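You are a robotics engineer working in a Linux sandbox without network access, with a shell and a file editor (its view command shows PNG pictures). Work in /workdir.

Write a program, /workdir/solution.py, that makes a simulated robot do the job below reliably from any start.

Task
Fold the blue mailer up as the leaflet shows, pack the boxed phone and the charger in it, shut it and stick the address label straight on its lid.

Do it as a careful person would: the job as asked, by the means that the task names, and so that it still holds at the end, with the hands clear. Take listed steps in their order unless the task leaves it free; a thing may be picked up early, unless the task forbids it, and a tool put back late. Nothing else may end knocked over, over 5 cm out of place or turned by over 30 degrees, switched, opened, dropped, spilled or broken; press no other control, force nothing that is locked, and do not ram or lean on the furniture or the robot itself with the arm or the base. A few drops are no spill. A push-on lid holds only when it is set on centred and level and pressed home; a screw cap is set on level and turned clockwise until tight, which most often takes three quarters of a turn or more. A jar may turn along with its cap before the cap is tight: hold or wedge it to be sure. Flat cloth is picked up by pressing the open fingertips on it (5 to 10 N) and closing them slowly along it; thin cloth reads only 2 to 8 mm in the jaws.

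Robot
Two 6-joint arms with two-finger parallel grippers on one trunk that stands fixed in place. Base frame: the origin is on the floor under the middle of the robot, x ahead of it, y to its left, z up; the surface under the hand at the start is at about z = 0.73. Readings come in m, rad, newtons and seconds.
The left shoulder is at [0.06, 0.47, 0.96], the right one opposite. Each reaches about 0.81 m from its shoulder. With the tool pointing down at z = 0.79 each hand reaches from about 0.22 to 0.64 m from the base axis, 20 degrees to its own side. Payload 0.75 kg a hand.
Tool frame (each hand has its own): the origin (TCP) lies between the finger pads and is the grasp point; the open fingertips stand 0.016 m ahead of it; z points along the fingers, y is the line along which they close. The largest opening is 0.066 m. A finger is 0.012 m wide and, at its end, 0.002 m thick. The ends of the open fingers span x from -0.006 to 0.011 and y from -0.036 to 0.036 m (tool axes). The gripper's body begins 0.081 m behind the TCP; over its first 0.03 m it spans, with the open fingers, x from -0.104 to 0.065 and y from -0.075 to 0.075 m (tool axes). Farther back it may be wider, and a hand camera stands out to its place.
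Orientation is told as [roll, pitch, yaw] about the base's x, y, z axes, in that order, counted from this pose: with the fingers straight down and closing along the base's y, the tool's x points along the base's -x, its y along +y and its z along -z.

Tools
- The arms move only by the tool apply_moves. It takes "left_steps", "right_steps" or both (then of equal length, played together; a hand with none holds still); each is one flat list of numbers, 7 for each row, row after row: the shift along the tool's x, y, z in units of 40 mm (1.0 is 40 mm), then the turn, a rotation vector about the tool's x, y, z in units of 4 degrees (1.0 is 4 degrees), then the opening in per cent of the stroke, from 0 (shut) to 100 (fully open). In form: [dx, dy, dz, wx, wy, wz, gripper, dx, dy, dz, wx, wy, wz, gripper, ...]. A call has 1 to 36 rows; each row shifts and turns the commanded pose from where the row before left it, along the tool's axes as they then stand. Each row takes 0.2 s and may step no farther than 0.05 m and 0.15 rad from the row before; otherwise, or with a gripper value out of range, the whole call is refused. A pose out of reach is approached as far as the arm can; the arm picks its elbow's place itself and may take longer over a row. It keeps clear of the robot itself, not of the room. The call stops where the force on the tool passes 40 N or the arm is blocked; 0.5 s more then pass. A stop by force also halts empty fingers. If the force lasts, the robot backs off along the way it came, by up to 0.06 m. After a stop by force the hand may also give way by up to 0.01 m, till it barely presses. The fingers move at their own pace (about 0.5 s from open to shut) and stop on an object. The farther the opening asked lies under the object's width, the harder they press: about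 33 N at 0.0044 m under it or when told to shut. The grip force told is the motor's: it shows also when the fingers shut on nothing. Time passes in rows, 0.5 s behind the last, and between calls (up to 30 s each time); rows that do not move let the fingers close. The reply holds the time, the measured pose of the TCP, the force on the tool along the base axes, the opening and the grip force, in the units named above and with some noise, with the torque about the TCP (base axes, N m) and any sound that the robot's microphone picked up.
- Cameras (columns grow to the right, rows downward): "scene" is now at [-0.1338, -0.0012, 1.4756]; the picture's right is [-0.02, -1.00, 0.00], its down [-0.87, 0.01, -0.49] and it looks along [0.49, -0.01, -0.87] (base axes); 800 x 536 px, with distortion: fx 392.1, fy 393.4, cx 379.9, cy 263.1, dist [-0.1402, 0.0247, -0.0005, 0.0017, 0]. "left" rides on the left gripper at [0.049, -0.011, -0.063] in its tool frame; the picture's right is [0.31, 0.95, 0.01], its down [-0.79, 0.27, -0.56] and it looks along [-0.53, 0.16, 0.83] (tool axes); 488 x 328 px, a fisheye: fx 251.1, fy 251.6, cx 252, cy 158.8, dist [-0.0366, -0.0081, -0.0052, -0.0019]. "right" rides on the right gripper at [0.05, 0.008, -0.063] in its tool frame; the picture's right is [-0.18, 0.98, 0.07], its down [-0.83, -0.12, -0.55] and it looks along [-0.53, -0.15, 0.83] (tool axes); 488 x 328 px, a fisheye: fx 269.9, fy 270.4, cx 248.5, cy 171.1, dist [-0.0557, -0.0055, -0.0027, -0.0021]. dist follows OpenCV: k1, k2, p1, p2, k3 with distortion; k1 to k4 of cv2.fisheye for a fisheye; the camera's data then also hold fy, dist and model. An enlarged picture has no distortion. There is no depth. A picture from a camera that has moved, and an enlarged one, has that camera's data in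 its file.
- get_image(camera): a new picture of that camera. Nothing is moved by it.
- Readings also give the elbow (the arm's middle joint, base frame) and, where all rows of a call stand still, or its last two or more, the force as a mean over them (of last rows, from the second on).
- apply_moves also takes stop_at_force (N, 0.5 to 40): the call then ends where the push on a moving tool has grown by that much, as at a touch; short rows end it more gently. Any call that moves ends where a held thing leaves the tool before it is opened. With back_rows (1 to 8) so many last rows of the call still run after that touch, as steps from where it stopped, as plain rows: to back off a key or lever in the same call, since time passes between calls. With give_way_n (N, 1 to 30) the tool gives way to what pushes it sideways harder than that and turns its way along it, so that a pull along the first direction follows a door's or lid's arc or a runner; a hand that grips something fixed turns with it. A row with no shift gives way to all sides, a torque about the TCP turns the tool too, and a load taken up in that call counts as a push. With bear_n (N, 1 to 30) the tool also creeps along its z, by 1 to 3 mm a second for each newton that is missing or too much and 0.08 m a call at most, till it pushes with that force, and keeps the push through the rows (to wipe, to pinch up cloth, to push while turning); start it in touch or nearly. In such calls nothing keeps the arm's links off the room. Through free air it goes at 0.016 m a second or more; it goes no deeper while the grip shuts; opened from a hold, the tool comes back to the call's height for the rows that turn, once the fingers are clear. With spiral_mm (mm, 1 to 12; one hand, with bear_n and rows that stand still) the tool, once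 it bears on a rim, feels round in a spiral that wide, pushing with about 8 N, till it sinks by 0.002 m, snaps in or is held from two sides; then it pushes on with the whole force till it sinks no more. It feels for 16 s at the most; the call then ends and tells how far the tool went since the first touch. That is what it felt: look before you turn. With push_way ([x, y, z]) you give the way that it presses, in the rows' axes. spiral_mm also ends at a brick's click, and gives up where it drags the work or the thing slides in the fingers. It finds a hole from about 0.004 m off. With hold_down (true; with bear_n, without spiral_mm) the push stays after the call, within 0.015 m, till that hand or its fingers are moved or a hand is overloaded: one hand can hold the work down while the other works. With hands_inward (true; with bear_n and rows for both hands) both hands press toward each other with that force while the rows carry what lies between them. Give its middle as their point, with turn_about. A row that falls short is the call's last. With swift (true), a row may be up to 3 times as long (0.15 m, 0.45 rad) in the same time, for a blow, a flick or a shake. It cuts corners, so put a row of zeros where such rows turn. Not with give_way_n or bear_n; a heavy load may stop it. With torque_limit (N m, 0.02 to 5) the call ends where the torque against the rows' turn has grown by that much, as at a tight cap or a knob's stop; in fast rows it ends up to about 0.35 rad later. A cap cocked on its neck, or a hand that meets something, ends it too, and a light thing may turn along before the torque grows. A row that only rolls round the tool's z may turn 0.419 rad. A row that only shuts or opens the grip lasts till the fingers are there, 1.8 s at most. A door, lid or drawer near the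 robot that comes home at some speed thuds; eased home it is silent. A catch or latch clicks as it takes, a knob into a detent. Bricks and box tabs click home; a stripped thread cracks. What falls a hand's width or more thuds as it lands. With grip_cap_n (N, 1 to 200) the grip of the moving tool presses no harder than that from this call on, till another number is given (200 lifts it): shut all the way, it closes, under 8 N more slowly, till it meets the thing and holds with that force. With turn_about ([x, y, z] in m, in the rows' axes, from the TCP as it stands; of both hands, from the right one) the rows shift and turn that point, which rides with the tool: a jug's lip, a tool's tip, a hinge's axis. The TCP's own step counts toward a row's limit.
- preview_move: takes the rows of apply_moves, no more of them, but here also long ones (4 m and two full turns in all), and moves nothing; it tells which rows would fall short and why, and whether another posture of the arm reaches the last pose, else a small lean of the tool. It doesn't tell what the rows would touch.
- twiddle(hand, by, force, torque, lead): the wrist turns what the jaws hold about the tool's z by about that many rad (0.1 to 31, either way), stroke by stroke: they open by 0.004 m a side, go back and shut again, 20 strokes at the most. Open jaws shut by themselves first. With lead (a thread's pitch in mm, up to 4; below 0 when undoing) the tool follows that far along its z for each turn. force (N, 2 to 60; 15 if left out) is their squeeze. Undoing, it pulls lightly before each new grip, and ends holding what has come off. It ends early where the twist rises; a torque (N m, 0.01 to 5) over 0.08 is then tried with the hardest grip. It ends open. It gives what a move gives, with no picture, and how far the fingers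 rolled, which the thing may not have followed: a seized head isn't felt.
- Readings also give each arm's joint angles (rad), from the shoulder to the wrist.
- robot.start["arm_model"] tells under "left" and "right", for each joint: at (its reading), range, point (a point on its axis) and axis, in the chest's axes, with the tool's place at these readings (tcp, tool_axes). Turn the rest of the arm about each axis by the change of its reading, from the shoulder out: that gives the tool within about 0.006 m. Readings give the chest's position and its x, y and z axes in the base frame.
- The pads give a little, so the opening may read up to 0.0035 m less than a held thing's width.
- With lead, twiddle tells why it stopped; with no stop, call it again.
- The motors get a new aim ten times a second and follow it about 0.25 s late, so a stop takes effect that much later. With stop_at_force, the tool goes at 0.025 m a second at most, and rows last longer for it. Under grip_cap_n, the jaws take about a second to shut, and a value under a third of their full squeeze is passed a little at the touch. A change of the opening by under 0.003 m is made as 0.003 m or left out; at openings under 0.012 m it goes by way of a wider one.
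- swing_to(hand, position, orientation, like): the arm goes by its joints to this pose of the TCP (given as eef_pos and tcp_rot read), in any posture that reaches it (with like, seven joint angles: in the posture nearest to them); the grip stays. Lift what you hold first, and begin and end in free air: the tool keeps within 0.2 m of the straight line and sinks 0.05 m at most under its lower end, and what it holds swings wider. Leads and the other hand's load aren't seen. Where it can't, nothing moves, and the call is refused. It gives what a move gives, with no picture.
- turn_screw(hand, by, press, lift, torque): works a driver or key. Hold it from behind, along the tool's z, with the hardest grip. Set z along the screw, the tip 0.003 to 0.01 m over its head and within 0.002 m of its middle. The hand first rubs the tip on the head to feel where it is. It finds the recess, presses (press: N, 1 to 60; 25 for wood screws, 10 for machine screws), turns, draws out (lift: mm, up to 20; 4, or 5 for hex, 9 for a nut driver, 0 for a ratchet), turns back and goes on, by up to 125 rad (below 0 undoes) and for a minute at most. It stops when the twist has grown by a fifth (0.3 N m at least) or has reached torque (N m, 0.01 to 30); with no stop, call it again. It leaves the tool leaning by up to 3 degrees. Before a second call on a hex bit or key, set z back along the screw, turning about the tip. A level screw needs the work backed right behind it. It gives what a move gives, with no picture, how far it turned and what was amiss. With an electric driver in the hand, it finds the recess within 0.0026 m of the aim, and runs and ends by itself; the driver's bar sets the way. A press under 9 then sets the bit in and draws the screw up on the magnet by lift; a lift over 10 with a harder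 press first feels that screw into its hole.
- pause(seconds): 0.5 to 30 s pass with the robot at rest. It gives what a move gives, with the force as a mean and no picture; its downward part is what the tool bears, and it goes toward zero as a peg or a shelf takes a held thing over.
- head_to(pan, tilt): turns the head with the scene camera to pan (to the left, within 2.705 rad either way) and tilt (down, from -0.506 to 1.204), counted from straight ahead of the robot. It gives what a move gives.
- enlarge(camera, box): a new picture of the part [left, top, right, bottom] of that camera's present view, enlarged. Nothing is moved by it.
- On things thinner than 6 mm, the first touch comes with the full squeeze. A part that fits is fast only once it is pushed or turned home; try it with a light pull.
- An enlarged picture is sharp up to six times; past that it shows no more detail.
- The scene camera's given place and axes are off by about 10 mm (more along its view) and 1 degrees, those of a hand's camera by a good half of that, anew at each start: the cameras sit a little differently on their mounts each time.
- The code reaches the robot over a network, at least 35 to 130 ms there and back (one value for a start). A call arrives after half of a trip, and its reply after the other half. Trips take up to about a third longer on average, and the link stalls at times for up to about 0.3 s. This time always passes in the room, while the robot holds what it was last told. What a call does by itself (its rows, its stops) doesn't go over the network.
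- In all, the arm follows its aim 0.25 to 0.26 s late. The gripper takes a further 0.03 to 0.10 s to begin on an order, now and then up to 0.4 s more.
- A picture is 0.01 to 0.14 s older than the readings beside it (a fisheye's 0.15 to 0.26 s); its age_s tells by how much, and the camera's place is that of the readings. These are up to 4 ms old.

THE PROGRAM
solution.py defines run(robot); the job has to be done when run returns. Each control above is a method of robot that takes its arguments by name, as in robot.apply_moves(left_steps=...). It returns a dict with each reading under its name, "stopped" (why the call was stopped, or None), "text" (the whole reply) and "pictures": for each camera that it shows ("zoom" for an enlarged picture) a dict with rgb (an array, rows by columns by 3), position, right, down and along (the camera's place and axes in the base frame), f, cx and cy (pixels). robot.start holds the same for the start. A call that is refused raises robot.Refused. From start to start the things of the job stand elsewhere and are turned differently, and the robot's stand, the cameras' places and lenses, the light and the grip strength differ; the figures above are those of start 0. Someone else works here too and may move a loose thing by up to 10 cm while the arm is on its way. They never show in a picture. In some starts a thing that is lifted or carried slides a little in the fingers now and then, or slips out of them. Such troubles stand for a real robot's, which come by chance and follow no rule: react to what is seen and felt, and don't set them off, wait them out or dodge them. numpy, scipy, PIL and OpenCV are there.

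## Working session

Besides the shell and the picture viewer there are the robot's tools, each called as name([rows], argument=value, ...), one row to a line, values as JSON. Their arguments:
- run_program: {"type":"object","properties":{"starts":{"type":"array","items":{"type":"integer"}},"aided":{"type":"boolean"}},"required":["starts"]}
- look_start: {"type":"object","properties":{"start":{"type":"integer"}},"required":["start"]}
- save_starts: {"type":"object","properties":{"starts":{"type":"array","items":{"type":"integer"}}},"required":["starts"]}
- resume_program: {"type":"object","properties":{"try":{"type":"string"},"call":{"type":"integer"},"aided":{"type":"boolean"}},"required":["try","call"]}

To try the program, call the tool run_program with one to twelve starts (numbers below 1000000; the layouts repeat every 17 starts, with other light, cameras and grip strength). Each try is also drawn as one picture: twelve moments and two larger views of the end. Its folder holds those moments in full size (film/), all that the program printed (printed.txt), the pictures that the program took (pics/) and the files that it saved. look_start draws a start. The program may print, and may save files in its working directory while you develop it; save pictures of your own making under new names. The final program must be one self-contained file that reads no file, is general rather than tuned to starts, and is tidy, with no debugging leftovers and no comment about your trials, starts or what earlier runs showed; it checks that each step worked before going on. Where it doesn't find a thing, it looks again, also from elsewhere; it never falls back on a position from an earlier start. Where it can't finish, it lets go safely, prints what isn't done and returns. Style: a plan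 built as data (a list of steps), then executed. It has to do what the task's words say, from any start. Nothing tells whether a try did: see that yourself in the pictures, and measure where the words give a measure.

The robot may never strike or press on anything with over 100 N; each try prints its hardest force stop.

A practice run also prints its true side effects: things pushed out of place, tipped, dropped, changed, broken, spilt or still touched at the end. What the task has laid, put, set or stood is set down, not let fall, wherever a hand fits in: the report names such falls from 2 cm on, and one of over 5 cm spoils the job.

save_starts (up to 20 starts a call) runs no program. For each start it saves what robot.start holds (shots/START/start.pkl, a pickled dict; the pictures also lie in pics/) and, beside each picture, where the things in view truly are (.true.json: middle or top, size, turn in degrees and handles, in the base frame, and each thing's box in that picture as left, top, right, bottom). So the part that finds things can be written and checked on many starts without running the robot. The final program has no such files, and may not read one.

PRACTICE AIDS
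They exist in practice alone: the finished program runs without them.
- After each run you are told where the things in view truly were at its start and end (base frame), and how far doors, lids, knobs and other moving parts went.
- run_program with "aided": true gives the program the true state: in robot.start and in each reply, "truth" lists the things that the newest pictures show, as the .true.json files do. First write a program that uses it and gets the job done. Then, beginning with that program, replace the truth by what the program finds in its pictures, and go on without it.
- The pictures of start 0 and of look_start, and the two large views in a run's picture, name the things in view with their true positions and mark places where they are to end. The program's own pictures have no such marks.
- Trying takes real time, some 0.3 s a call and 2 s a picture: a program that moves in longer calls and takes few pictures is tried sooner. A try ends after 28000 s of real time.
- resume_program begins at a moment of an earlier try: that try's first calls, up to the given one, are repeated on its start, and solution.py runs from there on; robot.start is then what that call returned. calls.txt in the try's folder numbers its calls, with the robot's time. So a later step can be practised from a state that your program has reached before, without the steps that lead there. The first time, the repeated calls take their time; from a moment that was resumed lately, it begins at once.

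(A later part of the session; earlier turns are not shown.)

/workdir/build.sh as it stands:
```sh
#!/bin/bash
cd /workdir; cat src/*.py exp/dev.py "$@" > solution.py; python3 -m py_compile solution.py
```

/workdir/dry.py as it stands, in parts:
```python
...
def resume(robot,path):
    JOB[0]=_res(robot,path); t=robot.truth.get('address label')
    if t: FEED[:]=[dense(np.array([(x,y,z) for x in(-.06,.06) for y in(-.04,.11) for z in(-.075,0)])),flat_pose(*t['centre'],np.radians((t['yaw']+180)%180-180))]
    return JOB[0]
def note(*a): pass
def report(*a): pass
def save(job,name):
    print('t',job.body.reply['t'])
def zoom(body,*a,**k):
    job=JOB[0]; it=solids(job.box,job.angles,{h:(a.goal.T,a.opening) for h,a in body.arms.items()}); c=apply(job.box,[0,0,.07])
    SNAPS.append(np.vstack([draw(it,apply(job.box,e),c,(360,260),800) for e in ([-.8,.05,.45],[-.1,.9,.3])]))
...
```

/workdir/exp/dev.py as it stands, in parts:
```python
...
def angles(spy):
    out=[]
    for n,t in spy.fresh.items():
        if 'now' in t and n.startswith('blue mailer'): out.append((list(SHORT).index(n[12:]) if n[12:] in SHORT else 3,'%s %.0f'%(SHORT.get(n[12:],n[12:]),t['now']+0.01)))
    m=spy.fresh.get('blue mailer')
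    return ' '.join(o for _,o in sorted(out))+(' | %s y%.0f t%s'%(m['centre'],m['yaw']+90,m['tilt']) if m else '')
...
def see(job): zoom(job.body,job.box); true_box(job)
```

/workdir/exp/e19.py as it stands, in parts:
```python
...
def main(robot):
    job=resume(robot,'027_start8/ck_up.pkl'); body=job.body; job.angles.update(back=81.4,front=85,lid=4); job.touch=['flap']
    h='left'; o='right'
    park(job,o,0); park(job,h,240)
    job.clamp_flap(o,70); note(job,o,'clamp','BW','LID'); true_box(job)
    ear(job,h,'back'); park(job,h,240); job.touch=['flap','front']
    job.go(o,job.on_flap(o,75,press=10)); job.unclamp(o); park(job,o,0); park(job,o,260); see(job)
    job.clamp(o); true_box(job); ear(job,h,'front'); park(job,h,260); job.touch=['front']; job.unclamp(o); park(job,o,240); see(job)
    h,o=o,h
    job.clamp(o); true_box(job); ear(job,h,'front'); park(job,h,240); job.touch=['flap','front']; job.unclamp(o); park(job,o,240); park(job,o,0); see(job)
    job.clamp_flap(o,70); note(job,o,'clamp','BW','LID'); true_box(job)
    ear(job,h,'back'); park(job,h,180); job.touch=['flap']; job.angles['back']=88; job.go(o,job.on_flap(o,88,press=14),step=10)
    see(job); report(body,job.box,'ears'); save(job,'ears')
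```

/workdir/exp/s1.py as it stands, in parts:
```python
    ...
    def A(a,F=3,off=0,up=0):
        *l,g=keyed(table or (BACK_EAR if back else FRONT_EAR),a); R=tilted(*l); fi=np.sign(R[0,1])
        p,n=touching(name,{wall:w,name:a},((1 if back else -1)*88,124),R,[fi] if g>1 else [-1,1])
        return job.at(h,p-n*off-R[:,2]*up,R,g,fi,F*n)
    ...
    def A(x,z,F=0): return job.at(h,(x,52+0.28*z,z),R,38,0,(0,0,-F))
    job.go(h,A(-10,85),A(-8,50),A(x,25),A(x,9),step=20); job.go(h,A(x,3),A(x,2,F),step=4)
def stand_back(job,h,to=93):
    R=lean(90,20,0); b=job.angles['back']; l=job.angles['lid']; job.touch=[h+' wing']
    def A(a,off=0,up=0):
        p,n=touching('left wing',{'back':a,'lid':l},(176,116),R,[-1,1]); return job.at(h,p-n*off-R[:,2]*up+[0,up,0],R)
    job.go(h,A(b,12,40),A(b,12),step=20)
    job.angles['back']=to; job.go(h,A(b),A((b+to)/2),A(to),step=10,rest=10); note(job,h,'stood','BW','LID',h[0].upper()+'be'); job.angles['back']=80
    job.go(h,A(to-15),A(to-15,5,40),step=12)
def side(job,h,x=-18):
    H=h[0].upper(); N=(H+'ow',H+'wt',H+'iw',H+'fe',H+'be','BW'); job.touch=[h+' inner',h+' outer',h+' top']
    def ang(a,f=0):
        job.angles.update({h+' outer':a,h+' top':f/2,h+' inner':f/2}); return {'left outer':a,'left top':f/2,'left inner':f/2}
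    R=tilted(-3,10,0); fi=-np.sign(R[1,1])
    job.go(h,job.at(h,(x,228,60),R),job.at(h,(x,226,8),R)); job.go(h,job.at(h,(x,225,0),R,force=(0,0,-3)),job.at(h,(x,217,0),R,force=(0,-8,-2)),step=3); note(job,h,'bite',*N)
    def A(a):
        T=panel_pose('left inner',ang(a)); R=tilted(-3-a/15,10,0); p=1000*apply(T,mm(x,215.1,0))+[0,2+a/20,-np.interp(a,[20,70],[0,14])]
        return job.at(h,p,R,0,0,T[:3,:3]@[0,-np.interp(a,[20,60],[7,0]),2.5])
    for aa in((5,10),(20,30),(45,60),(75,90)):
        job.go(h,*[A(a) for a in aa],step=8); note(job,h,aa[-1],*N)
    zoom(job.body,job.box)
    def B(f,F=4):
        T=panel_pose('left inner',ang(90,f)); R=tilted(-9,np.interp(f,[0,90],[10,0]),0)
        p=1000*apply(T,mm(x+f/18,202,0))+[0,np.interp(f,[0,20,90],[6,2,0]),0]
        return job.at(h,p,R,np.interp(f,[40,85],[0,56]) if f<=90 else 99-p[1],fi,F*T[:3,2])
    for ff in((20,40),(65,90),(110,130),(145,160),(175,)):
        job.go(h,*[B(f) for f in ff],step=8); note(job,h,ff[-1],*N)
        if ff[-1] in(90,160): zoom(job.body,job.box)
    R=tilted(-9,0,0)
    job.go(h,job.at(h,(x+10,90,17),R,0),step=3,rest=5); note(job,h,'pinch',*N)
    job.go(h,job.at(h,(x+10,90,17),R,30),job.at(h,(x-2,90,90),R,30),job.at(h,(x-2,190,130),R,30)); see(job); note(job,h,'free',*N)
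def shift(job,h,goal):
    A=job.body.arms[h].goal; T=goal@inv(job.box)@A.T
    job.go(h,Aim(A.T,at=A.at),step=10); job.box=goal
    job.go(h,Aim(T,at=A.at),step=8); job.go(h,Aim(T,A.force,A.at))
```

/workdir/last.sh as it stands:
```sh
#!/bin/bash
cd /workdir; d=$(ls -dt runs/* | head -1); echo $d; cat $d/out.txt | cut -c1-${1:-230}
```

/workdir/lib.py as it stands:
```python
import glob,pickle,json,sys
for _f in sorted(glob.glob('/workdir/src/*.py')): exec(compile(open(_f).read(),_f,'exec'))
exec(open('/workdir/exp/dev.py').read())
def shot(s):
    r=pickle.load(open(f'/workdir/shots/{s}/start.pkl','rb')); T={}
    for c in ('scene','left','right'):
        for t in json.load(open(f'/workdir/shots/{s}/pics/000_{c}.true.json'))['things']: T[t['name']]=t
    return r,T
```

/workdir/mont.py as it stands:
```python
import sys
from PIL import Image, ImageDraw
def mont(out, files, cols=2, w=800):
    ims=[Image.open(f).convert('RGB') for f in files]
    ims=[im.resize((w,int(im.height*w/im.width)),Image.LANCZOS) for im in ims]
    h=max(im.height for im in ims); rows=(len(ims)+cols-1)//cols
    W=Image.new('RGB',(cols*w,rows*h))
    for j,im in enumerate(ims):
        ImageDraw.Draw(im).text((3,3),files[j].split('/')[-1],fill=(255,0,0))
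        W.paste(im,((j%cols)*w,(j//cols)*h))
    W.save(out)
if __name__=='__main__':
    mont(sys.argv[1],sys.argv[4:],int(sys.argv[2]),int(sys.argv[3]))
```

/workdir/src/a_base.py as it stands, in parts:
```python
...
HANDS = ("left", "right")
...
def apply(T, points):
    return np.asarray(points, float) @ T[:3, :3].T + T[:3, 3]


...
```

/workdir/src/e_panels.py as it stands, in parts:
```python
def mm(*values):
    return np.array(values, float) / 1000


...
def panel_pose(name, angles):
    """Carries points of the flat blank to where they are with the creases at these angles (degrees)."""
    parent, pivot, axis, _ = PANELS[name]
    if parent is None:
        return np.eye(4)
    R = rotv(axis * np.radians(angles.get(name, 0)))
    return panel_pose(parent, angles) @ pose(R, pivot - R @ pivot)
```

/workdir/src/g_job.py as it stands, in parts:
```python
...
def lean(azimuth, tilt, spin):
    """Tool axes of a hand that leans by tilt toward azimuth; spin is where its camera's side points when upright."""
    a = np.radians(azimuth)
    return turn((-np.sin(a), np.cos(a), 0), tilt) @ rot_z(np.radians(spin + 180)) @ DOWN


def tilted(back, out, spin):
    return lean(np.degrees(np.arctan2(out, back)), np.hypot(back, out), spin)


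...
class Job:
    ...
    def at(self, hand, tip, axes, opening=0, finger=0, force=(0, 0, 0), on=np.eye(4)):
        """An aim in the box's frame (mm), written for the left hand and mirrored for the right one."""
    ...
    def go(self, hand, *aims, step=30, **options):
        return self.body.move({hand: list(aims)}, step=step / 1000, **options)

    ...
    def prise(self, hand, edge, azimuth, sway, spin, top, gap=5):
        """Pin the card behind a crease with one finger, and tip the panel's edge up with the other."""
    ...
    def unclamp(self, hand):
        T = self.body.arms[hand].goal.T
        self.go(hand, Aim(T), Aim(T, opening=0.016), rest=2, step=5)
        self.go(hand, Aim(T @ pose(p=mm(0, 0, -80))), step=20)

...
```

View /workdir/pics/m.png

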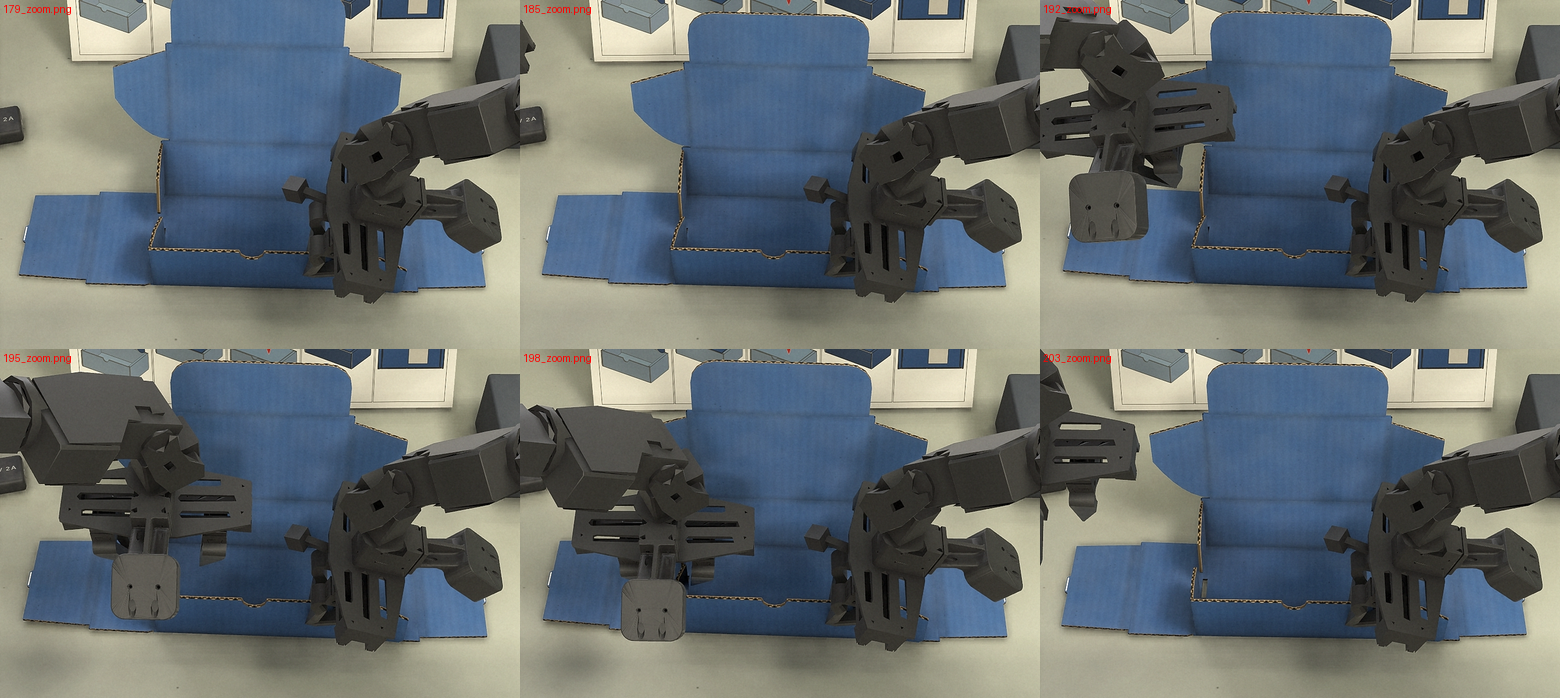

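```bash
cd /workdir && python3 - <<'E'
s=open('exp/s1.py').read()
a=s.index("    def A(a):\n        T=panel_pose('left inner'"); b=s.index("    def B(f")
s=s[:a]+'''    def A(a,f,low,F=4,off=0):
        T=panel_pose('left inner',ang(a,f)); R=tilted(-3-a/15,10,0); p=1000*apply(T,mm(x,215.1,0))+[0,2+low/7+off,-low]
        return job.at(h,p,R,0,0,[0,-F,0])
    for aa in(((2,6,0,8),(5,16,0,7)),((9,32,0,5),(14,50,0,4))):
        job.go(h,*[A(*a) for a in aa],step=5); note(job,h,aa[-1],*N)
    job.go(h,A(7,22,2,0,6),A(6,20,20,0,6),step=8); note(job,h,'off',*N)
    for aa in(((12,40,20),(30,48,20)),((50,45,20),(70,42,18))):
        job.go(h,*[A(*a) for a in aa],step=8); note(job,h,aa[-1],*N)
    zoom(job.body,job.box)
'''+s[b:]
s=s.replace("((20,40),(65,90)","((40,),(65,90)").replace("mm(x+f/18,202,0)","mm(x+f/18,199,0)")
open('exp/s1.py','w').write(s)
E
cat > exp/e22.py <<'E'
def main(robot):
    job=resume(robot,'031_start8/ck_stood.pkl'); body=job.body
    side(job,'left')
    report(body,job.box,'side'); save(job,'side')
E
python3 dry.py exp/s1.py exp/e22.py; ./build.sh exp/s1.py exp/e22.py
```

```text
  side:36 l  q6 2.84
  side:36 l  q6 2.80
  side:51 l fing 1(lfinger+1/left front ear)
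  side:54 l fing -6(lfinger+1/left front ear)
t 382.49999999999994
```

resume_program(try="031_start8", call=145, aided=true)

```text
start 8: the program ran to its end; ended at 385 s after 18 calls; force stops 0; side effects: post box front is still touched; picture: runs/032_start8/film.png
truly, at the start (base frame, m): blue mailer middle [0.338, 0.002, 0.728], turned -83.0 degrees; boxed phone middle [0.522, 0.42, 0.735], turned -39.0 degrees; blue mailer inside top [0.342, 0.002, 0.73], turned -83.0 degrees; charger middle [0.52, 0.267, 0.736], turned -76.0 degrees; address label middle [0.505, -0.302, 0.802], turned -90.0 degrees; blue mailer left inner wall middle [0.315, 0.188, 0.728], turned to -0.0 degrees (shut 90.0, open 0.0); blue mailer left wall top middle [0.319, 0.156, 0.728], turned to -0.0 degrees (shut 90.0, open 0.0); blue mailer left outer wall middle [0.323, 0.124, 0.728], turned to -0.0 degrees (shut 90.0, open 0.0); blue mailer left back ear middle [0.403, 0.123, 0.728], turned to 0.0 degrees (shut 90.0, open 0.0); blue mailer left lid wing middle [0.484, 0.124, 0.728], turned to 0.0 degrees (shut 90.0, open 0.0); blue mailer left front ear middle [0.245, 0.103, 0.728], turned to -0.0 degrees (shut 90.0, open 0.0); blue mailer back wall middle [0.418, 0.012, 0.728], turned to -0.0 degrees (shut 90.0, open 0.0); blue mailer right front ear middle [0.273, -0.12, 0.728], turned to -0.0 degrees (shut 90.0, open 0.0); blue mailer front wall middle [0.258, -0.008, 0.728], turned to 0.0 degrees (shut 90.0, open 0.0); blue mailer right outer wall middle [0.353, -0.12, 0.728], turned to -0.0 degrees (shut 90.0, open 0.0); blue mailer lid middle [0.497, 0.021, 0.728], turned to -0.0 degrees (shut 90.0, open 0.0)
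truly, at the end (base frame, m): blue mailer middle [0.383, 0.0, 0.728], turned -91.0 degrees; boxed phone middle [0.522, 0.42, 0.735], turned -39.0 degrees; blue mailer inside top [0.387, 0.0, 0.73], turned -91.0 degrees; charger middle [0.52, 0.267, 0.736], turned -76.0 degrees; address label middle [0.505, -0.302, 0.802], turned -90.0 degrees; blue mailer right front ear middle [0.327, -0.112, 0.756], turned to -5.0 degrees (shut 90.0, open 0.0); blue mailer front wall middle [0.332, 0.001, 0.758], turned to 89.5 degrees (shut 90.0, open 0.0); blue mailer right outer wall middle [0.381, -0.123, 0.729], turned to 0.4 degrees (shut 90.0, open 0.0); blue mailer right wall top middle [0.38, -0.156, 0.729], turned to 0.2 degrees (shut 90.0, open 0.0); blue mailer right back ear middle [0.439, -0.114, 0.756], turned to -1.2 degrees (shut 90.0, open 0.0); blue mailer back wall middle [0.441, -0.002, 0.757], turned to 76.9 degrees (shut 90.0, open 0.0); blue mailer left inner wall middle [0.387, 0.186, 0.741], turned to 0.5 degrees (shut 90.0, open 0.0); blue mailer left lid wing middle [0.458, 0.102, 0.835], turned to -0.3 degrees (shut 90.0, open 0.0); blue mailer right inner wall middle [0.379, -0.188, 0.729], turned to -0.0 degrees (shut 90.0, open 0.0); blue mailer left wall top middle [0.386, 0.155, 0.734], turned to 6.3 degrees (shut 90.0, open 0.0); blue mailer right lid wing middle [0.453, -0.105, 0.836], turned to 0.4 degrees (shut 90.0, open 0.0)
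truly, parts that move: blue mailer left inner wall turns from 90 (shut) to 0 (open) degrees: -0 at the start, -0 to 14.3 on the way, 0.5 at the end; blue mailer left wall top turns from 90 (shut) to 0 (open) degrees: -0 at the start, -0 to 21.3 on the way, 6.3 at the end; blue mailer left outer wall turns from 90 (shut) to 0 (open) degrees: -0 at the start, -0 to 22.5 on the way, 5 at the end; blue mailer left back ear turns from 90 (shut) to 0 (open) degrees: 0 at the start, 0 to 90.7 on the way, 90.7 at the end; blue mailer left lid wing turns from 90 (shut) to 0 (open) degrees: 0 at the start, -0.3 to 1.9 on the way, -0.3 at the end; blue mailer left front ear turns from 90 (shut) to 0 (open) degrees: -0 at the start, -0 to 96.5 on the way, 88.7 at the end; blue mailer back wall turns from 90 (shut) to 0 (open) degrees: -0 at the start, -0 to 90.6 on the way, 76.9 at the end; blue mailer right front ear turns from 90 (shut) to 0 (open) degrees: -0 at the start, -5 to -0 on the way, -5 at the end
```

```bash
cd /workdir && ./last.sh 200; d=$(ls -dt runs/* | head -1); python3 mont.py pics/m.png 2 640 $(ls $d/pics/*zoom.png | tail -4)
```

```text
runs/032_start8
#147 bite [-20 216   0] e[-2.1 -1.5  0.3] F[-4  9  6] q5 0.5 g0.0 0/0/0/97/?/77 [0.384, 0.0, 0.728] y-2 t0
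#148 (5, 16, 0, 7) [-18 210  30] e[-0.5 -3.3  3.3] F[-1  5 -4] q5 0.5 g0.0 7/8/8/97/91/77 [0.384, -0.001, 0.728] y-2 t0
#149 (14, 50, 0, 4) [-19 182  74] e[-0.8 -1.3  4.1] F[ 2  3 -3] q5 0.7 g0.0 23/21/14/97/91/77 [0.384, -0.001, 0.728] y-2 t0
#150 off [-18 222  13] e[-0.2  2.   0.6] F[ 1 -1  2] q5 0.5 g0.0 5/6/1/97/?/77 [0.384, -0.001, 0.728] y-2 t0
#151 (30, 48, 20) [-20 162  74] e[-2.1 -4.3  2.8] F[ 0  0 -3] q5 0.6 g0.0 5/6/1/97/91/77 [0.384, -0.001, 0.728] y-2 t0
#152 (70, 42, 18) [-21  93 101] e[-2.8 -5.6  3.1] F[-5  5  0] q5 0.8 g0.0 5/6/?/97/91/77 [0.384, -0.001, 0.728] y-2 t0
#154 40 [-21  65  98] e[-5.2 -2.6 -0.4] F[-4  5  0] q5 0.9 g0.0 5/?/?/97/91/77 [0.384, -0.001, 0.728] y-2 t0
#155 90 [-17  50  64] e[-4.1  1.4 -2.7] F[-4  5  0] q5 0.9 g56.2 5/6/?/97/91/77 [0.384, -0.001, 0.728] y-2 t0
#157 130 [-11  60  37] e[ 0.1  4.2 -1.6] F[ 1 -2  2] q5 0.9 g43.6 5/6/1/97/91/77 [0.384, -0.001, 0.728] y-2 t0
#158 160 [-7 77 23] e[ 2.1  5.1 -1.5] F[1 0 2] q5 0.8 g26.6 5/6/1/97/91/77 [0.384, -0.001, 0.728] y-2 t0
#160 175 [-6 88 19] e[ 2.   6.3 -1.7] F[ 4 -7 -3] q5 0.8 g16.9 5/6/1/86/91/77 [0.384, -0.001, 0.728] y-2 t0
#161 pinch [-7 89 20] e[ 0.6 -1.1  2.7] F[-2  2  1] q5 0.8 g1.8 5/6/1/89/91/77 [0.383, 0.0, 0.728] y-1 t0
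#163 free [-19 189 131] e[-0.7 -1.2  1.4] F[ 3 -5 -1] q5 0.9 g29.9 ?/6/1/?/?/77 [0.383, 0.0, 0.728] y-1 t0
#163 side  L tip[-20.8 189.1 131.1] e[-0.7 -1.3  1.4] F[ 3 -5 -1] R tip[-52.  -53.5  21.6] e[ 0.8 -0.3  0.3] F[ 1  1 16] FW 90 BW 77 LID 5 Lwt 6 Liw 1 Lwg -0 Rfe -5 Rbe -1 Row 0 Rwt 0 Riw 0 Rwg 0 | [0
CHECKPOINT side call 163 t 384.5
```

View /workdir/pics/m.png

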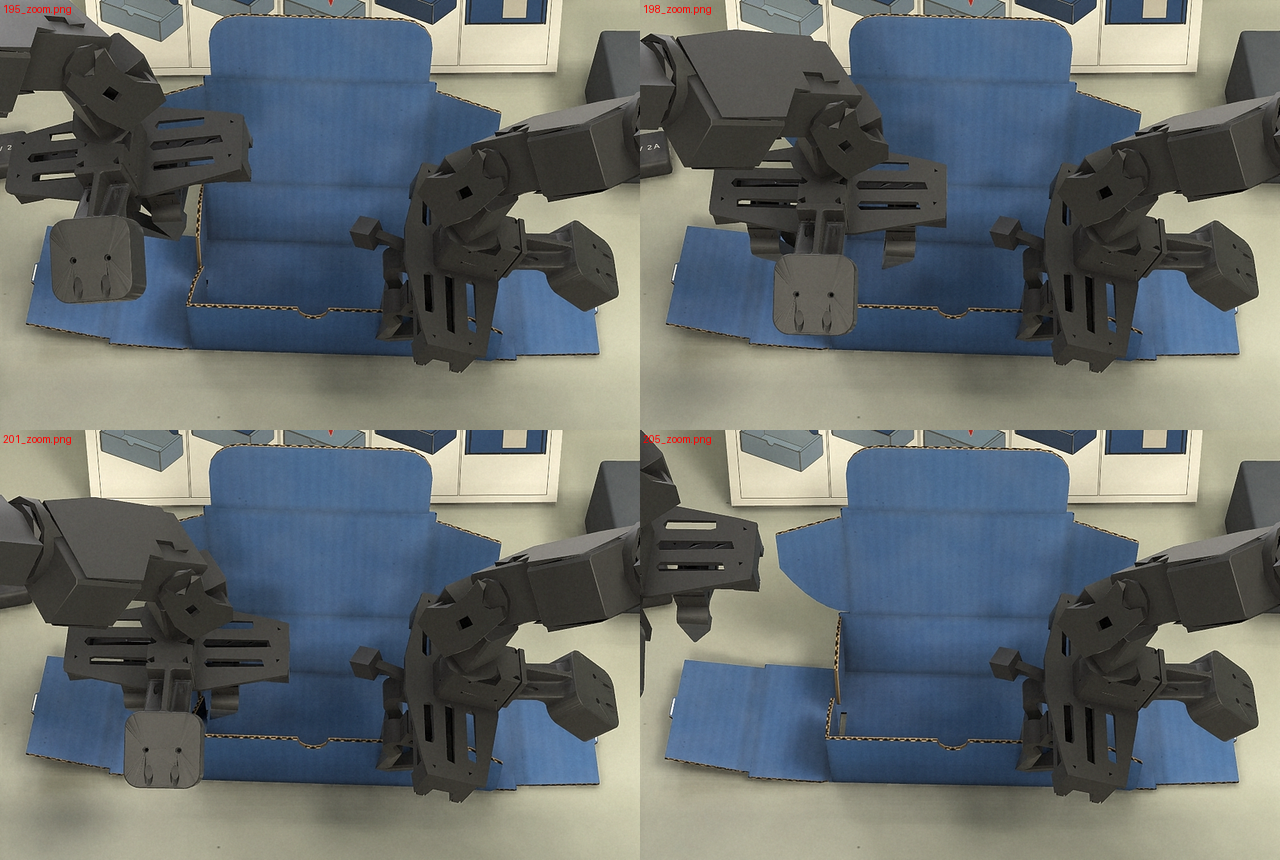

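```bash
cd /workdir && python3 - <<'E'
s=open('exp/s1.py').read()
s=s.replace("((9,32,0,5),(14,50,0,4))):","((9,32,0,5),(14,50,0,4),(22,62,0,4))):").replace("job.go(h,*[A(*a) for a in aa],step=5)","job.go(h,*[A(*a) for a in aa],step=6,rest=4)")
s=s.replace("job.go(h,A(7,22,2,0,6),A(6,20,20,0,6),step=8); note(job,h,'off',*N)","job.go(h,A(10,25,2,0,12),job.at(h,(x,222,8),R),step=12); note(job,h,'off',*N); job.go(h,job.at(h,(x,208,8),R,force=(0,-3,0)),step=5); note(job,h,'on',*N)")
s=s.replace("((12,40,20),(30,48,20)),((50,45,20),(70,42,18))","((10,42,24),(28,55,22)),((50,52,20),(70,48,18))")
open('exp/s1.py','w').write(s)
E
./build.sh exp/s1.py exp/e22.py
```

```text
(no output)
```

resume_program(try="031_start8", call=145, aided=true)

```text
start 8: the program ran to its end; ended at 389 s after 19 calls; force stops 0; side effects: post box front is still touched; picture: runs/033_start8/film.png
truly, at the start (base frame, m): blue mailer middle [0.338, 0.002, 0.728], turned -83.0 degrees; boxed phone middle [0.522, 0.42, 0.735], turned -39.0 degrees; blue mailer inside top [0.342, 0.002, 0.73], turned -83.0 degrees; charger middle [0.52, 0.267, 0.736], turned -76.0 degrees; address label middle [0.505, -0.302, 0.802], turned -90.0 degrees; blue mailer left inner wall middle [0.315, 0.188, 0.728], turned to -0.0 degrees (shut 90.0, open 0.0); blue mailer left wall top middle [0.319, 0.156, 0.728], turned to -0.0 degrees (shut 90.0, open 0.0); blue mailer left outer wall middle [0.323, 0.124, 0.728], turned to -0.0 degrees (shut 90.0, open 0.0); blue mailer left back ear middle [0.403, 0.123, 0.728], turned to 0.0 degrees (shut 90.0, open 0.0); blue mailer left lid wing middle [0.484, 0.124, 0.728], turned to 0.0 degrees (shut 90.0, open 0.0); blue mailer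 left front ear middle [0.245, 0.103, 0.728], turned to -0.0 degrees (shut 90.0, open 0.0); blue mailer back wall middle [0.418, 0.012, 0.728], turned to -0.0 degrees (shut 90.0, open 0.0); blue mailer right front ear middle [0.273, -0.12, 0.728], turned to -0.0 degrees (shut 90.0, open 0.0); blue mailer front wall middle [0.258, -0.008, 0.728], turned to 0.0 degrees (shut 90.0, open 0.0); blue mailer right outer wall middle [0.353, -0.12, 0.728], turned to -0.0 degrees (shut 90.0, open 0.0); blue mailer lid middle [0.497, 0.021, 0.728], turned to -0.0 degrees (shut 90.0, open 0.0)
truly, at the end (base frame, m): blue mailer middle [0.384, -0.001, 0.728], turned -92.0 degrees; boxed phone middle [0.522, 0.42, 0.735], turned -39.0 degrees; blue mailer inside top [0.388, -0.001, 0.73], turned -92.0 degrees; charger middle [0.52, 0.267, 0.736], turned -76.0 degrees; address label middle [0.505, -0.302, 0.802], turned -90.0 degrees; blue mailer right front ear middle [0.327, -0.112, 0.756], turned to -5.0 degrees (shut 90.0, open 0.0); blue mailer front wall middle [0.333, 0.001, 0.758], turned to 89.6 degrees (shut 90.0, open 0.0); blue mailer right outer wall middle [0.38, -0.124, 0.729], turned to 0.4 degrees (shut 90.0, open 0.0); blue mailer right wall top middle [0.379, -0.157, 0.729], turned to 0.2 degrees (shut 90.0, open 0.0); blue mailer left wall top middle [0.389, 0.13, 0.777], turned to 39.3 degrees (shut 90.0, open 0.0); blue mailer right back ear middle [0.438, -0.115, 0.756], turned to -1.2 degrees (shut 90.0, open 0.0); blue mailer left inner wall middle [0.388, 0.104, 0.794], turned to 63.7 degrees (shut 90.0, open 0.0); blue mailer back wall middle [0.441, -0.003, 0.758], turned to 79.0 degrees (shut 90.0, open 0.0); blue mailer left lid wing middle [0.456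, 0.1, 0.836], turned to -0.3 degrees (shut 90.0, open 0.0); blue mailer right inner wall middle [0.378, -0.189, 0.729], turned to -0.0 degrees (shut 90.0, open 0.0); blue mailer right lid wing middle [0.449, -0.107, 0.836], turned to 0.4 degrees (shut 90.0, open 0.0)
truly, parts that move: blue mailer left inner wall turns from 90 (shut) to 0 (open) degrees: -0 at the start, -0 to 116.9 on the way, 63.7 at the end; blue mailer left wall top turns from 90 (shut) to 0 (open) degrees: -0 at the start, -0 to 80.5 on the way, 39.3 at the end; blue mailer left outer wall turns from 90 (shut) to 0 (open) degrees: -0 at the start, -0 to 90.6 on the way, 90.2 at the end; blue mailer left back ear turns from 90 (shut) to 0 (open) degrees: 0 at the start, 0 to 91 on the way, 90 at the end; blue mailer left lid wing turns from 90 (shut) to 0 (open) degrees: 0 at the start, -0.3 to 0 on the way, -0.3 at the end; blue mailer left front ear turns from 90 (shut) to 0 (open) degrees: -0 at the start, -0 to 96.5 on the way, 89.7 at the end; blue mailer back wall turns from 90 (shut) to 0 (open) degrees: -0 at the start, -0 to 79 on the way, 79 at the end; blue mailer right front ear turns from 90 (shut) to 0 (open) degrees: -0 at the start, -5 to -0 on the way, -5 at the end
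```

```bash
cd /workdir && ./last.sh 200; d=$(ls -dt runs/* | head -1); python3 mont.py pics/m.png 2 640 $(ls $d/pics/*zoom.png | tail -4)
```

```text
runs/033_start8
#147 bite [-21 215   0] e[-2.6 -1.7  0.3] F[-4 10  7] q5 0.5 g0.0 0/0/0/97/?/77 [0.384, 0.0, 0.728] y-2 t0
#148 (5, 16, 0, 7) [-18 210  30] e[-0.2 -3.8  3.4] F[-1  6 -4] q5 0.5 g0.0 7/9/8/97/91/77 [0.385, -0.002, 0.728] y-2 t0
#149 (22, 62, 0, 4) [-19 159  90] e[-0.9 -2.8  5.8] F[ 0  2 -2] q5 0.7 g0.0 31/33/14/97/91/77 [0.385, -0.002, 0.728] y-2 t0
#150 off [-18 223   9] e[-0.5  0.7  1.1] F[0 0 3] q5 0.5 g0.0 11/14/1/97/?/77 [0.385, -0.002, 0.728] y-2 t0
#151 on [-19 209  10] e[-0.5  0.8  2. ] F[-6  8  4] q5 0.5 g0.0 0/29/9/97/91/77 [0.385, -0.002, 0.728] y-2 t0
#152 (28, 55, 22) [-19 158  72] e[-1.  -4.5  3.6] F[-1  1 -4] q5 0.7 g0.0 37/33/11/97/91/77 [0.385, -0.002, 0.728] y-2 t0
#153 (70, 48, 18) [-22  90  98] e[-4.  -2.7  2.2] F[-3  4  1] q5 0.8 g0.0 80/24/6/97/91/77 [0.385, -0.002, 0.728] y-2 t0
#155 40 [-19  65  98] e[-3.7 -2.5 -0.7] F[-3  7  1] q5 0.9 g0.0 91/29/8/97/91/77 [0.385, -0.002, 0.728] y-2 t0
#156 90 [-16  48  66] e[-3.5 -0.5 -0.3] F[-4  5  2] q5 0.9 g55.8 84/80/12/97/91/77 [0.385, -0.002, 0.728] y-2 t0
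#158 130 [-12  57  39] e[-1.6  1.   0.6] F[-1 -2  4] q5 0.9 g43.9 87/67/66/97/89/77 [0.385, -0.002, 0.728] y-2 t0
#159 160 [-9 71 27] e[ 0.3 -0.7  2.9] F[ 0 -4  4] q5 0.8 g28.1 89/67/94/92/89/78 [0.385, -0.002, 0.728] y-2 t0
#161 175 [-9 77 25] e[-1.  -4.7  4.4] F[  3 -14  -2] q5 0.8 g18.4 89/65/104/89/89/78 [0.384, -0.001, 0.728] y-2 t0
#162 pinch [-8 87 25] e[-0.5 -2.7  7.5] F[-6  4 10] q5 0.8 g7.9 90/63/117/90/90/79 [0.384, -0.001, 0.728] y-2 t0
#164 free [-24 191 132] e[-1.7 -0.1  2.4] F[ 4 -4 -1] q5 0.9 g30.2 ?/39/64/?/?/79 [0.384, -0.001, 0.728] y-2 t0
#164 side  L tip[-26.  190.6 132. ] e[-1.7 -0.1  2.4] F[ 4 -4 -1] R tip[-52.  -53.5  21.5] e[ 1.1 -0.2  0.1] F[ 0  1 15] FW 90 BW 79 LID 5 Lwt 39 Liw 64 Lwg -0 Rfe -5 Rbe -1 Row 0 Rwt 0 Riw 0 Rwg 0 | 
CHECKPOINT side call 164 t 388.9
```

View /workdir/pics/m.png

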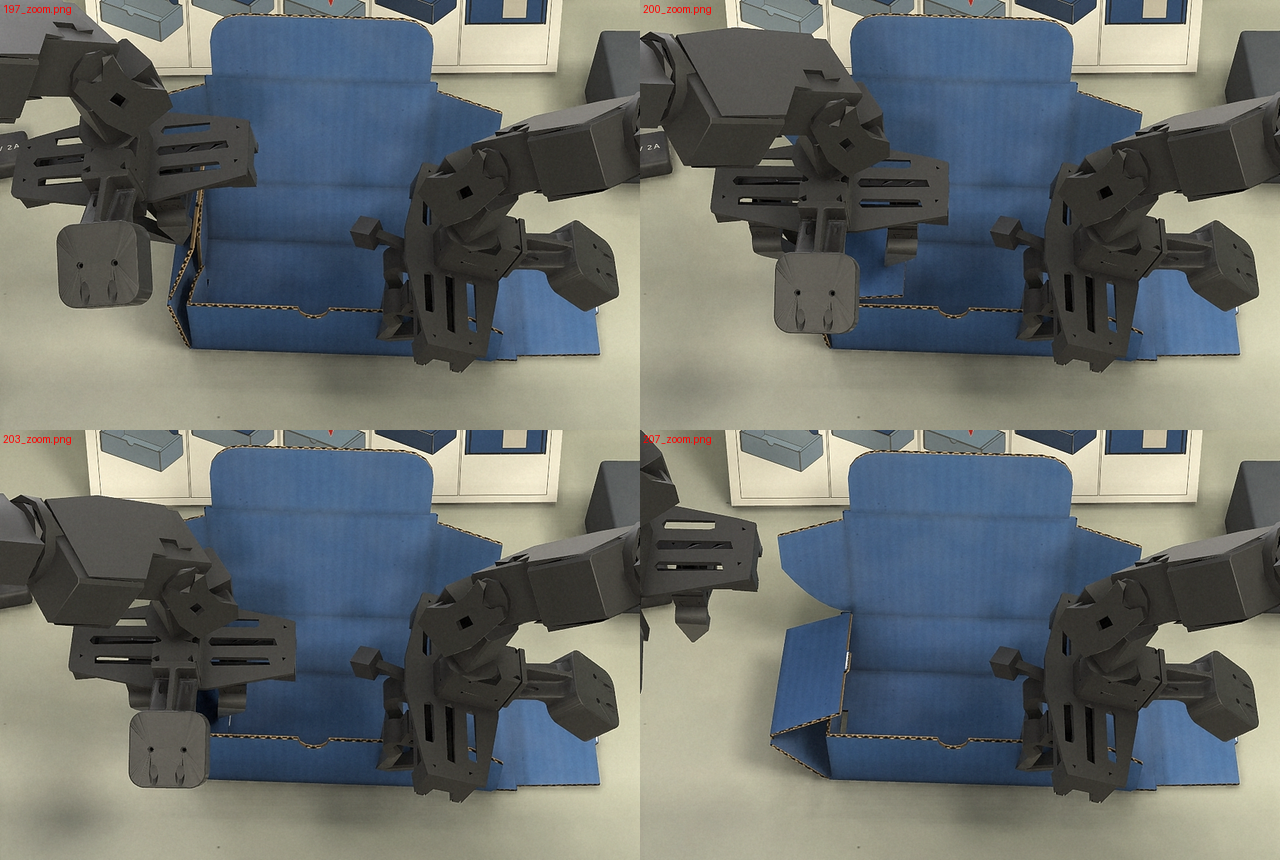

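```bash
cd /workdir && python3 - <<'E'
s=open('exp/s1.py').read()
s=s.replace("def stand_back(job,h,to=93):\n    R=lean(90,20,0)","def stand_back(job,h,to=93,spin=0):\n    R=lean(90,20,spin)")
s=s.replace("; job.angles['back']=80\n    job.go(h,A(to-15),A(to-15,5,40),step=12)","; job.angles['back']=88\n    return lambda:job.go(h,A(to-20),A(to-20,5,40),step=12)")
a=s.index("    R=tilted(-9,0,0)\n"); b=s.index("def shift")
s=s[:a]+'''def wall_grip(job,h,g=0,F=0,z=20,**k):
    job.go(h,job.at(h,(-8-0.16*(z-20),90,z),tilted(-9,0,0),g,0,(0,0,-F)),**k)
'''+s[b:]
open('exp/s1.py','w').write(s)
E
cat > exp/e22.py <<'E'
def main(robot):
    job=resume(robot,'031_start8/ck_stood.pkl'); body=job.body; h,o=HANDS; N=('Low','Lwt','Liw','BW','FW','LID')
    side(job,h); job.touch+=['ear']
    wall_grip(job,h,0,5,step=3,rest=5,grip_cap_n=10); note(job,h,'light',*N); job.touch+=['front']
    job.unclamp(o); job.go(o,job.at(o,(-50,150,130),lean(90,20,250)),job.at(o,(0,190,150),lean(90,20,180))); note(job,h,'alone',*N); save(job,'rolled')
    leave=stand_back(job,o,97,180); note(job,h,'stood',*N); job.touch+=['ear','outer','inner','top']
    wall_grip(job,h,0,12,step=3,rest=2); note(job,h,'press12',*N)
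    wall_grip(job,h,0,22,15,step=3,rest=2); note(job,h,'press22',*N)
    wall_grip(job,h,0,12,15,step=3,rest=4,grip_cap_n=200); note(job,h,'hard',*N)
    leave(); job.go(o,job.at(o,(0,190,150),lean(90,20,180)))
    wall_grip(job,h,0,0,17); wall_grip(job,h,24,0,17,rest=3); note(job,h,'open',*N); see(job)
    wall_grip(job,h,0,0,20,rest=3); wall_grip(job,h,0,12,20)
    report(body,job.box,'side'); save(job,'side')
E
python3 dry.py exp/s1.py exp/e22.py; ./build.sh exp/s1.py exp/e22.py
```

```text
  side:36 l  q6 2.84
  side:36 l  q6 2.80
  side:51 l fing 1(lfinger+1/left front ear)
t 391.2
  wall_grip:54 l body 2(lcam/left wing)
  wall_grip:54 l body 2(lcam/left wing)
  wall_grip:54 l body 2(lcam/left wing)
  wall_grip:54 l body 2(lcam/left wing)
  wall_grip:54 l body 2(lcam/left wing)
  wall_grip:54 l body 2(lcam/left wing)
  wall_grip:54 l body 2(lcam/left wing)
t 413.70000000000005
```

resume_program(try="031_start8", call=145, aided=true)

```text
start 8: the program ran to its end; ended at 417 s after 32 calls; force stops 0; side effects: post box left front ear is still touched; picture: runs/034_start8/film.png
truly, at the start (base frame, m): blue mailer middle [0.338, 0.002, 0.728], turned -83.0 degrees; boxed phone middle [0.522, 0.42, 0.735], turned -39.0 degrees; blue mailer inside top [0.342, 0.002, 0.73], turned -83.0 degrees; charger middle [0.52, 0.267, 0.736], turned -76.0 degrees; address label middle [0.505, -0.302, 0.802], turned -90.0 degrees; blue mailer left inner wall middle [0.315, 0.188, 0.728], turned to -0.0 degrees (shut 90.0, open 0.0); blue mailer left wall top middle [0.319, 0.156, 0.728], turned to -0.0 degrees (shut 90.0, open 0.0); blue mailer left outer wall middle [0.323, 0.124, 0.728], turned to -0.0 degrees (shut 90.0, open 0.0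); blue mailer left back ear middle [0.403, 0.123, 0.728], turned to 0.0 degrees (shut 90.0, open 0.0); blue mailer left lid wing middle [0.484, 0.124, 0.728], turned to 0.0 degrees (shut 90.0, open 0.0); blue mailer left front ear middle [0.245, 0.103, 0.728], turned to -0.0 degrees (shut 90.0, open 0.0); blue mailer back wall middle [0.418, 0.012, 0.728], turned to -0.0 degrees (shut 90.0, open 0.0); blue mailer right front ear middle [0.273, -0.12, 0.728], turned to -0.0 degrees (shut 90.0, open 0.0); blue mailer front wall middle [0.258, -0.008, 0.728], turned to 0.0 degrees (shut 90.0, open 0.0); blue mailer right outer wall middle [0.353, -0.12, 0.728], turned to -0.0 degrees (shut 90.0, open 0.0); blue mailer lid middle [0.497, 0.021, 0.728], turned to -0.0 degrees (shut 90.0, open 0.0)
truly, at the end (base frame, m): blue mailer middle [0.378, 0.0, 0.728], turned -94.0 degrees; boxed phone middle [0.522, 0.42, 0.735], turned -39.0 degrees; blue mailer inside top [0.382, 0.0, 0.73], turned -94.0 degrees; charger middle [0.52, 0.267, 0.736], turned -76.0 degrees; address label middle [0.505, -0.302, 0.802], turned -90.0 degrees; blue mailer left front ear middle [0.355, 0.093, 0.758], turned to 88.2 degrees (shut 90.0, open 0.0); blue mailer left outer wall middle [0.388, 0.123, 0.729], turned to 0.5 degrees (shut 90.0, open 0.0); blue mailer left back ear middle [0.419, 0.087, 0.76], turned to 90.7 degrees (shut 90.0, open 0.0); blue mailer left wall top middle [0.39, 0.156, 0.729], turned to -0.5 degrees (shut 90.0, open 0.0); blue mailer front wall middle [0.325, 0.004, 0.758], turned to 86.6 degrees (shut 90.0, open 0.0); blue mailer left inner wall middle [0.393, 0.187, 0.729], turned to -0.3 degrees (shut 90.0, open 0.0); blue mailer left lid wing middle [0.453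, 0.098, 0.836], turned to -0.3 degrees (shut 90.0, open 0.0); blue mailer back wall middle [0.435, -0.004, 0.758], turned to 80.0 degrees (shut 90.0, open 0.0); blue mailer right lid wing middle [0.436, -0.108, 0.836], turned to 0.6 degrees (shut 90.0, open 0.0); blue mailer lid middle [0.444, -0.005, 0.836], turned to 4.9 degrees (shut 90.0, open 0.0); blue mailer right back ear middle [0.426, -0.116, 0.756], turned to -1.2 degrees (shut 90.0, open 0.0)
truly, parts that move: blue mailer left inner wall turns from 90 (shut) to 0 (open) degrees: -0 at the start, -0.3 to 8.2 on the way, -0.3 at the end; blue mailer left wall top turns from 90 (shut) to 0 (open) degrees: -0 at the start, -0.5 to 8.8 on the way, -0.5 at the end; blue mailer left outer wall turns from 90 (shut) to 0 (open) degrees: -0 at the start, -0 to 6 on the way, 0.5 at the end; blue mailer left back ear turns from 90 (shut) to 0 (open) degrees: 0 at the start, 0 to 90.7 on the way, 90.7 at the end; blue mailer left lid wing turns from 90 (shut) to 0 (open) degrees: 0 at the start, -0.3 to 0 on the way, -0.3 at the end; blue mailer left front ear turns from 90 (shut) to 0 (open) degrees: -0 at the start, -0 to 96.5 on the way, 88.2 at the end; blue mailer back wall turns from 90 (shut) to 0 (open) degrees: -0 at the start, -0 to 90.1 on the way, 80 at the end; blue mailer right front ear turns from 90 (shut) to 0 (open) degrees: -0 at the start, -5 to -0 on the way, -5 at the end
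```

```bash
cd /workdir && ./last.sh 200 | tail -n +9; d=$(ls -dt runs/* | head -1); python3 mont.py pics/m.png 2 640 $(ls $d/pics/*zoom.png | tail -2)
```

```text
#155 40 [-20  64  97] e[-4.4 -3.6 -0.9] F[-4  5  1] q5 0.9 g0.0 1/?/?/97/91/77 [0.384, -0.001, 0.728] y-2 t0
#156 90 [-15  49  64] e[-2.4  0.8 -2.7] F[-4  6  1] q5 0.9 g56.2 1/-0/?/97/91/77 [0.384, -0.001, 0.728] y-2 t0
#158 130 [-11  60  37] e[ 0.2  4.7 -1.9] F[ 1 -2  1] q5 0.9 g43.6 1/-0/-0/97/91/77 [0.384, -0.001, 0.728] y-2 t0
#159 160 [-7 77 23] e[ 2.1  5.6 -1.8] F[ 0 -1  1] q5 0.8 g26.6 1/-0/-0/97/91/77 [0.384, -0.001, 0.728] y-2 t0
#161 175 [-6 89 19] e[ 2.7  7.7 -1.8] F[ 3 -4 -2] q5 0.8 g16.9 1/-0/-0/85/91/77 [0.384, -0.001, 0.728] y-2 t0
#162 light [-12  90  17] e[-3.6 -0.3 -3.4] F[-2  1  3] q5 0.8 g2.5 1/-0/-0/77/90/5 [0.384, 0.0, 0.728] y-1 t0
#165 alone [-12  90  16] e[-4.2  0.2 -3.7] F[-2  3  2] q5 0.8 g2.5 1/-0/-0/77/90/5 [0.381, 0.0, 0.728] y-2 t0
CHECKPOINT rolled call 165 t 393.5
#167 stood [  44 -116  126] e[ 1.9  0.1 -0.4] F[ 6  4 -1] q5 0.9 g0.0 90/5/-1 [0.379, 0.0, 0.728] y-4 t0
#167 stood [-12  90  16] e[-3.8  0.4 -3.8] F[-3  3  1] q5 0.8 g2.5 1/-0/-0/90/90/5 [0.379, 0.0, 0.728] y-4 t0
#168 press12 [-12  92  14] e[-4.3  1.8 -6. ] F[ 1 -2  7] q5 0.8 g2.5 1/-0/-0/89/93/5 [0.377, 0.0, 0.728] y-4 t0
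#169 press22 [-13  92   8] e[-5.5  2.3 -6.5] F[ 1 -3 16] q5 0.8 g2.5 1/-0/-0/89/93/5 [0.377, 0.001, 0.728] y-4 t0
#170 hard [-12  92   9] e[-4.4  2.2 -5.7] F[-1  1  0] q5 0.8 g1.8 1/-0/-0/89/92/5 [0.377, 0.0, 0.729] y-5 t1
#174 open [-7 88 19] e[ 0.2 -1.7  2.2] F[ 0  0 -3] q5 0.8 g23.8 1/-0/-0/80/85/5 [0.382, -0.002, 0.728] y-4 t0
#177 side  L tip[-13.2  91.8  17.7] e[-3.2  1.8 -2. ] F[ 2 -2 10] R tip[  12.9 -188.3  150.5] e[ 1.3 -0.5  0.5] F[4 3 0] FW 87 BW 80 LID 5 Lfe 88 Lbe 91 Low 1 Lwt -0 Liw -0 Lwg -0 Rbe -1 Rwg 1 | [0.37
CHECKPOINT side call 177 t 417.1
```

View /workdir/pics/m.png

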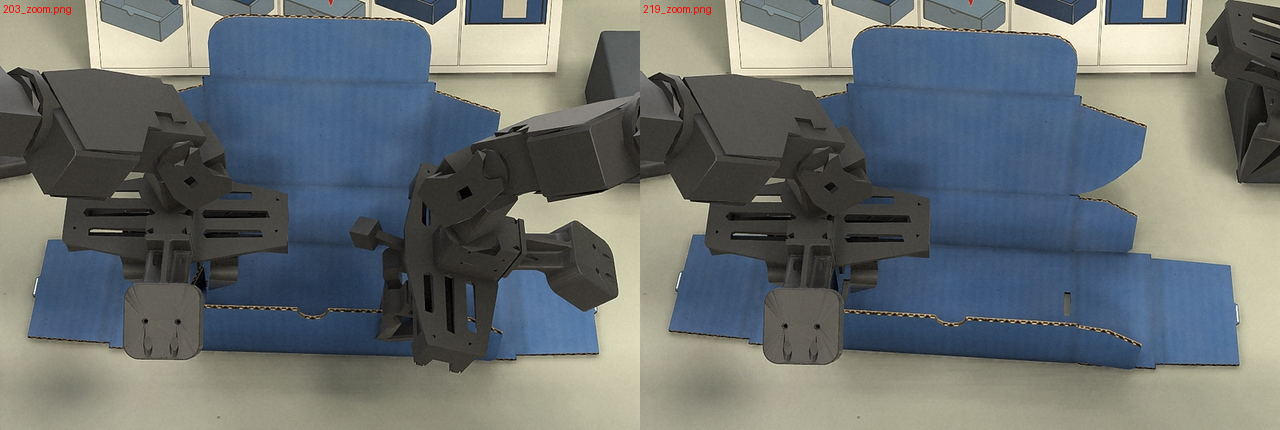

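```bash
cd /workdir && python3 - <<'E'
s=open('exp/s1.py').read()
a=s.index("    job.go(h,job.at(h,(x,228,60),R)"); b=s.index("    def A(a,f,low")
s=s[:a]+"    job.watch=N; job.prise(h,(x-6,215.1),90,3,0,36); note(job,h,'free',*N)\n"+s[b:]
a=s.index("    for aa in(((2,6"); b=s.index("    for aa in(((10,42")
s=s[:a]+'''    job.go(h,job.at(h,(x,228,50),R),job.at(h,(x,224,8),R)); job.go(h,job.at(h,(x,222,1),R),job.at(h,(x,214,1),R,force=(0,-6,0)),step=4); note(job,h,'on',*N)
'''+s[b:]
s=s.replace("((10,42,24),(28,55,22)),((50,52,20),(70,48,18))","((0,25,12,5),(8,42,14)),((28,55,16),),((50,52,18),(70,48,18))")
open('exp/s1.py','w').write(s)
E
python3 dry.py exp/s1.py exp/e22.py | head -12; ./build.sh exp/s1.py exp/e22.py
```

```text
  prise:88 l  q6 2.81
  prise:91 l body -1(lrail/front)
  prise:94 l fing 1(lfinger+1/left front ear) body -8(lrail/front)
  prise:95 l fing -5(lfinger+1/left front ear) body 1(lrail/front)
  side:49 l fing 1(lfinger+1/left front ear)
t 394.1999999999999
  wall_grip:52 l body 2(lcam/left wing)
  wall_grip:52 l body 2(lcam/left wing)
  wall_grip:52 l body 2(lcam/left wing)
  wall_grip:52 l body 2(lcam/left wing)
  wall_grip:52 l body 2(lcam/left wing)
  wall_grip:52 l body 2(lcam/left wing)
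```

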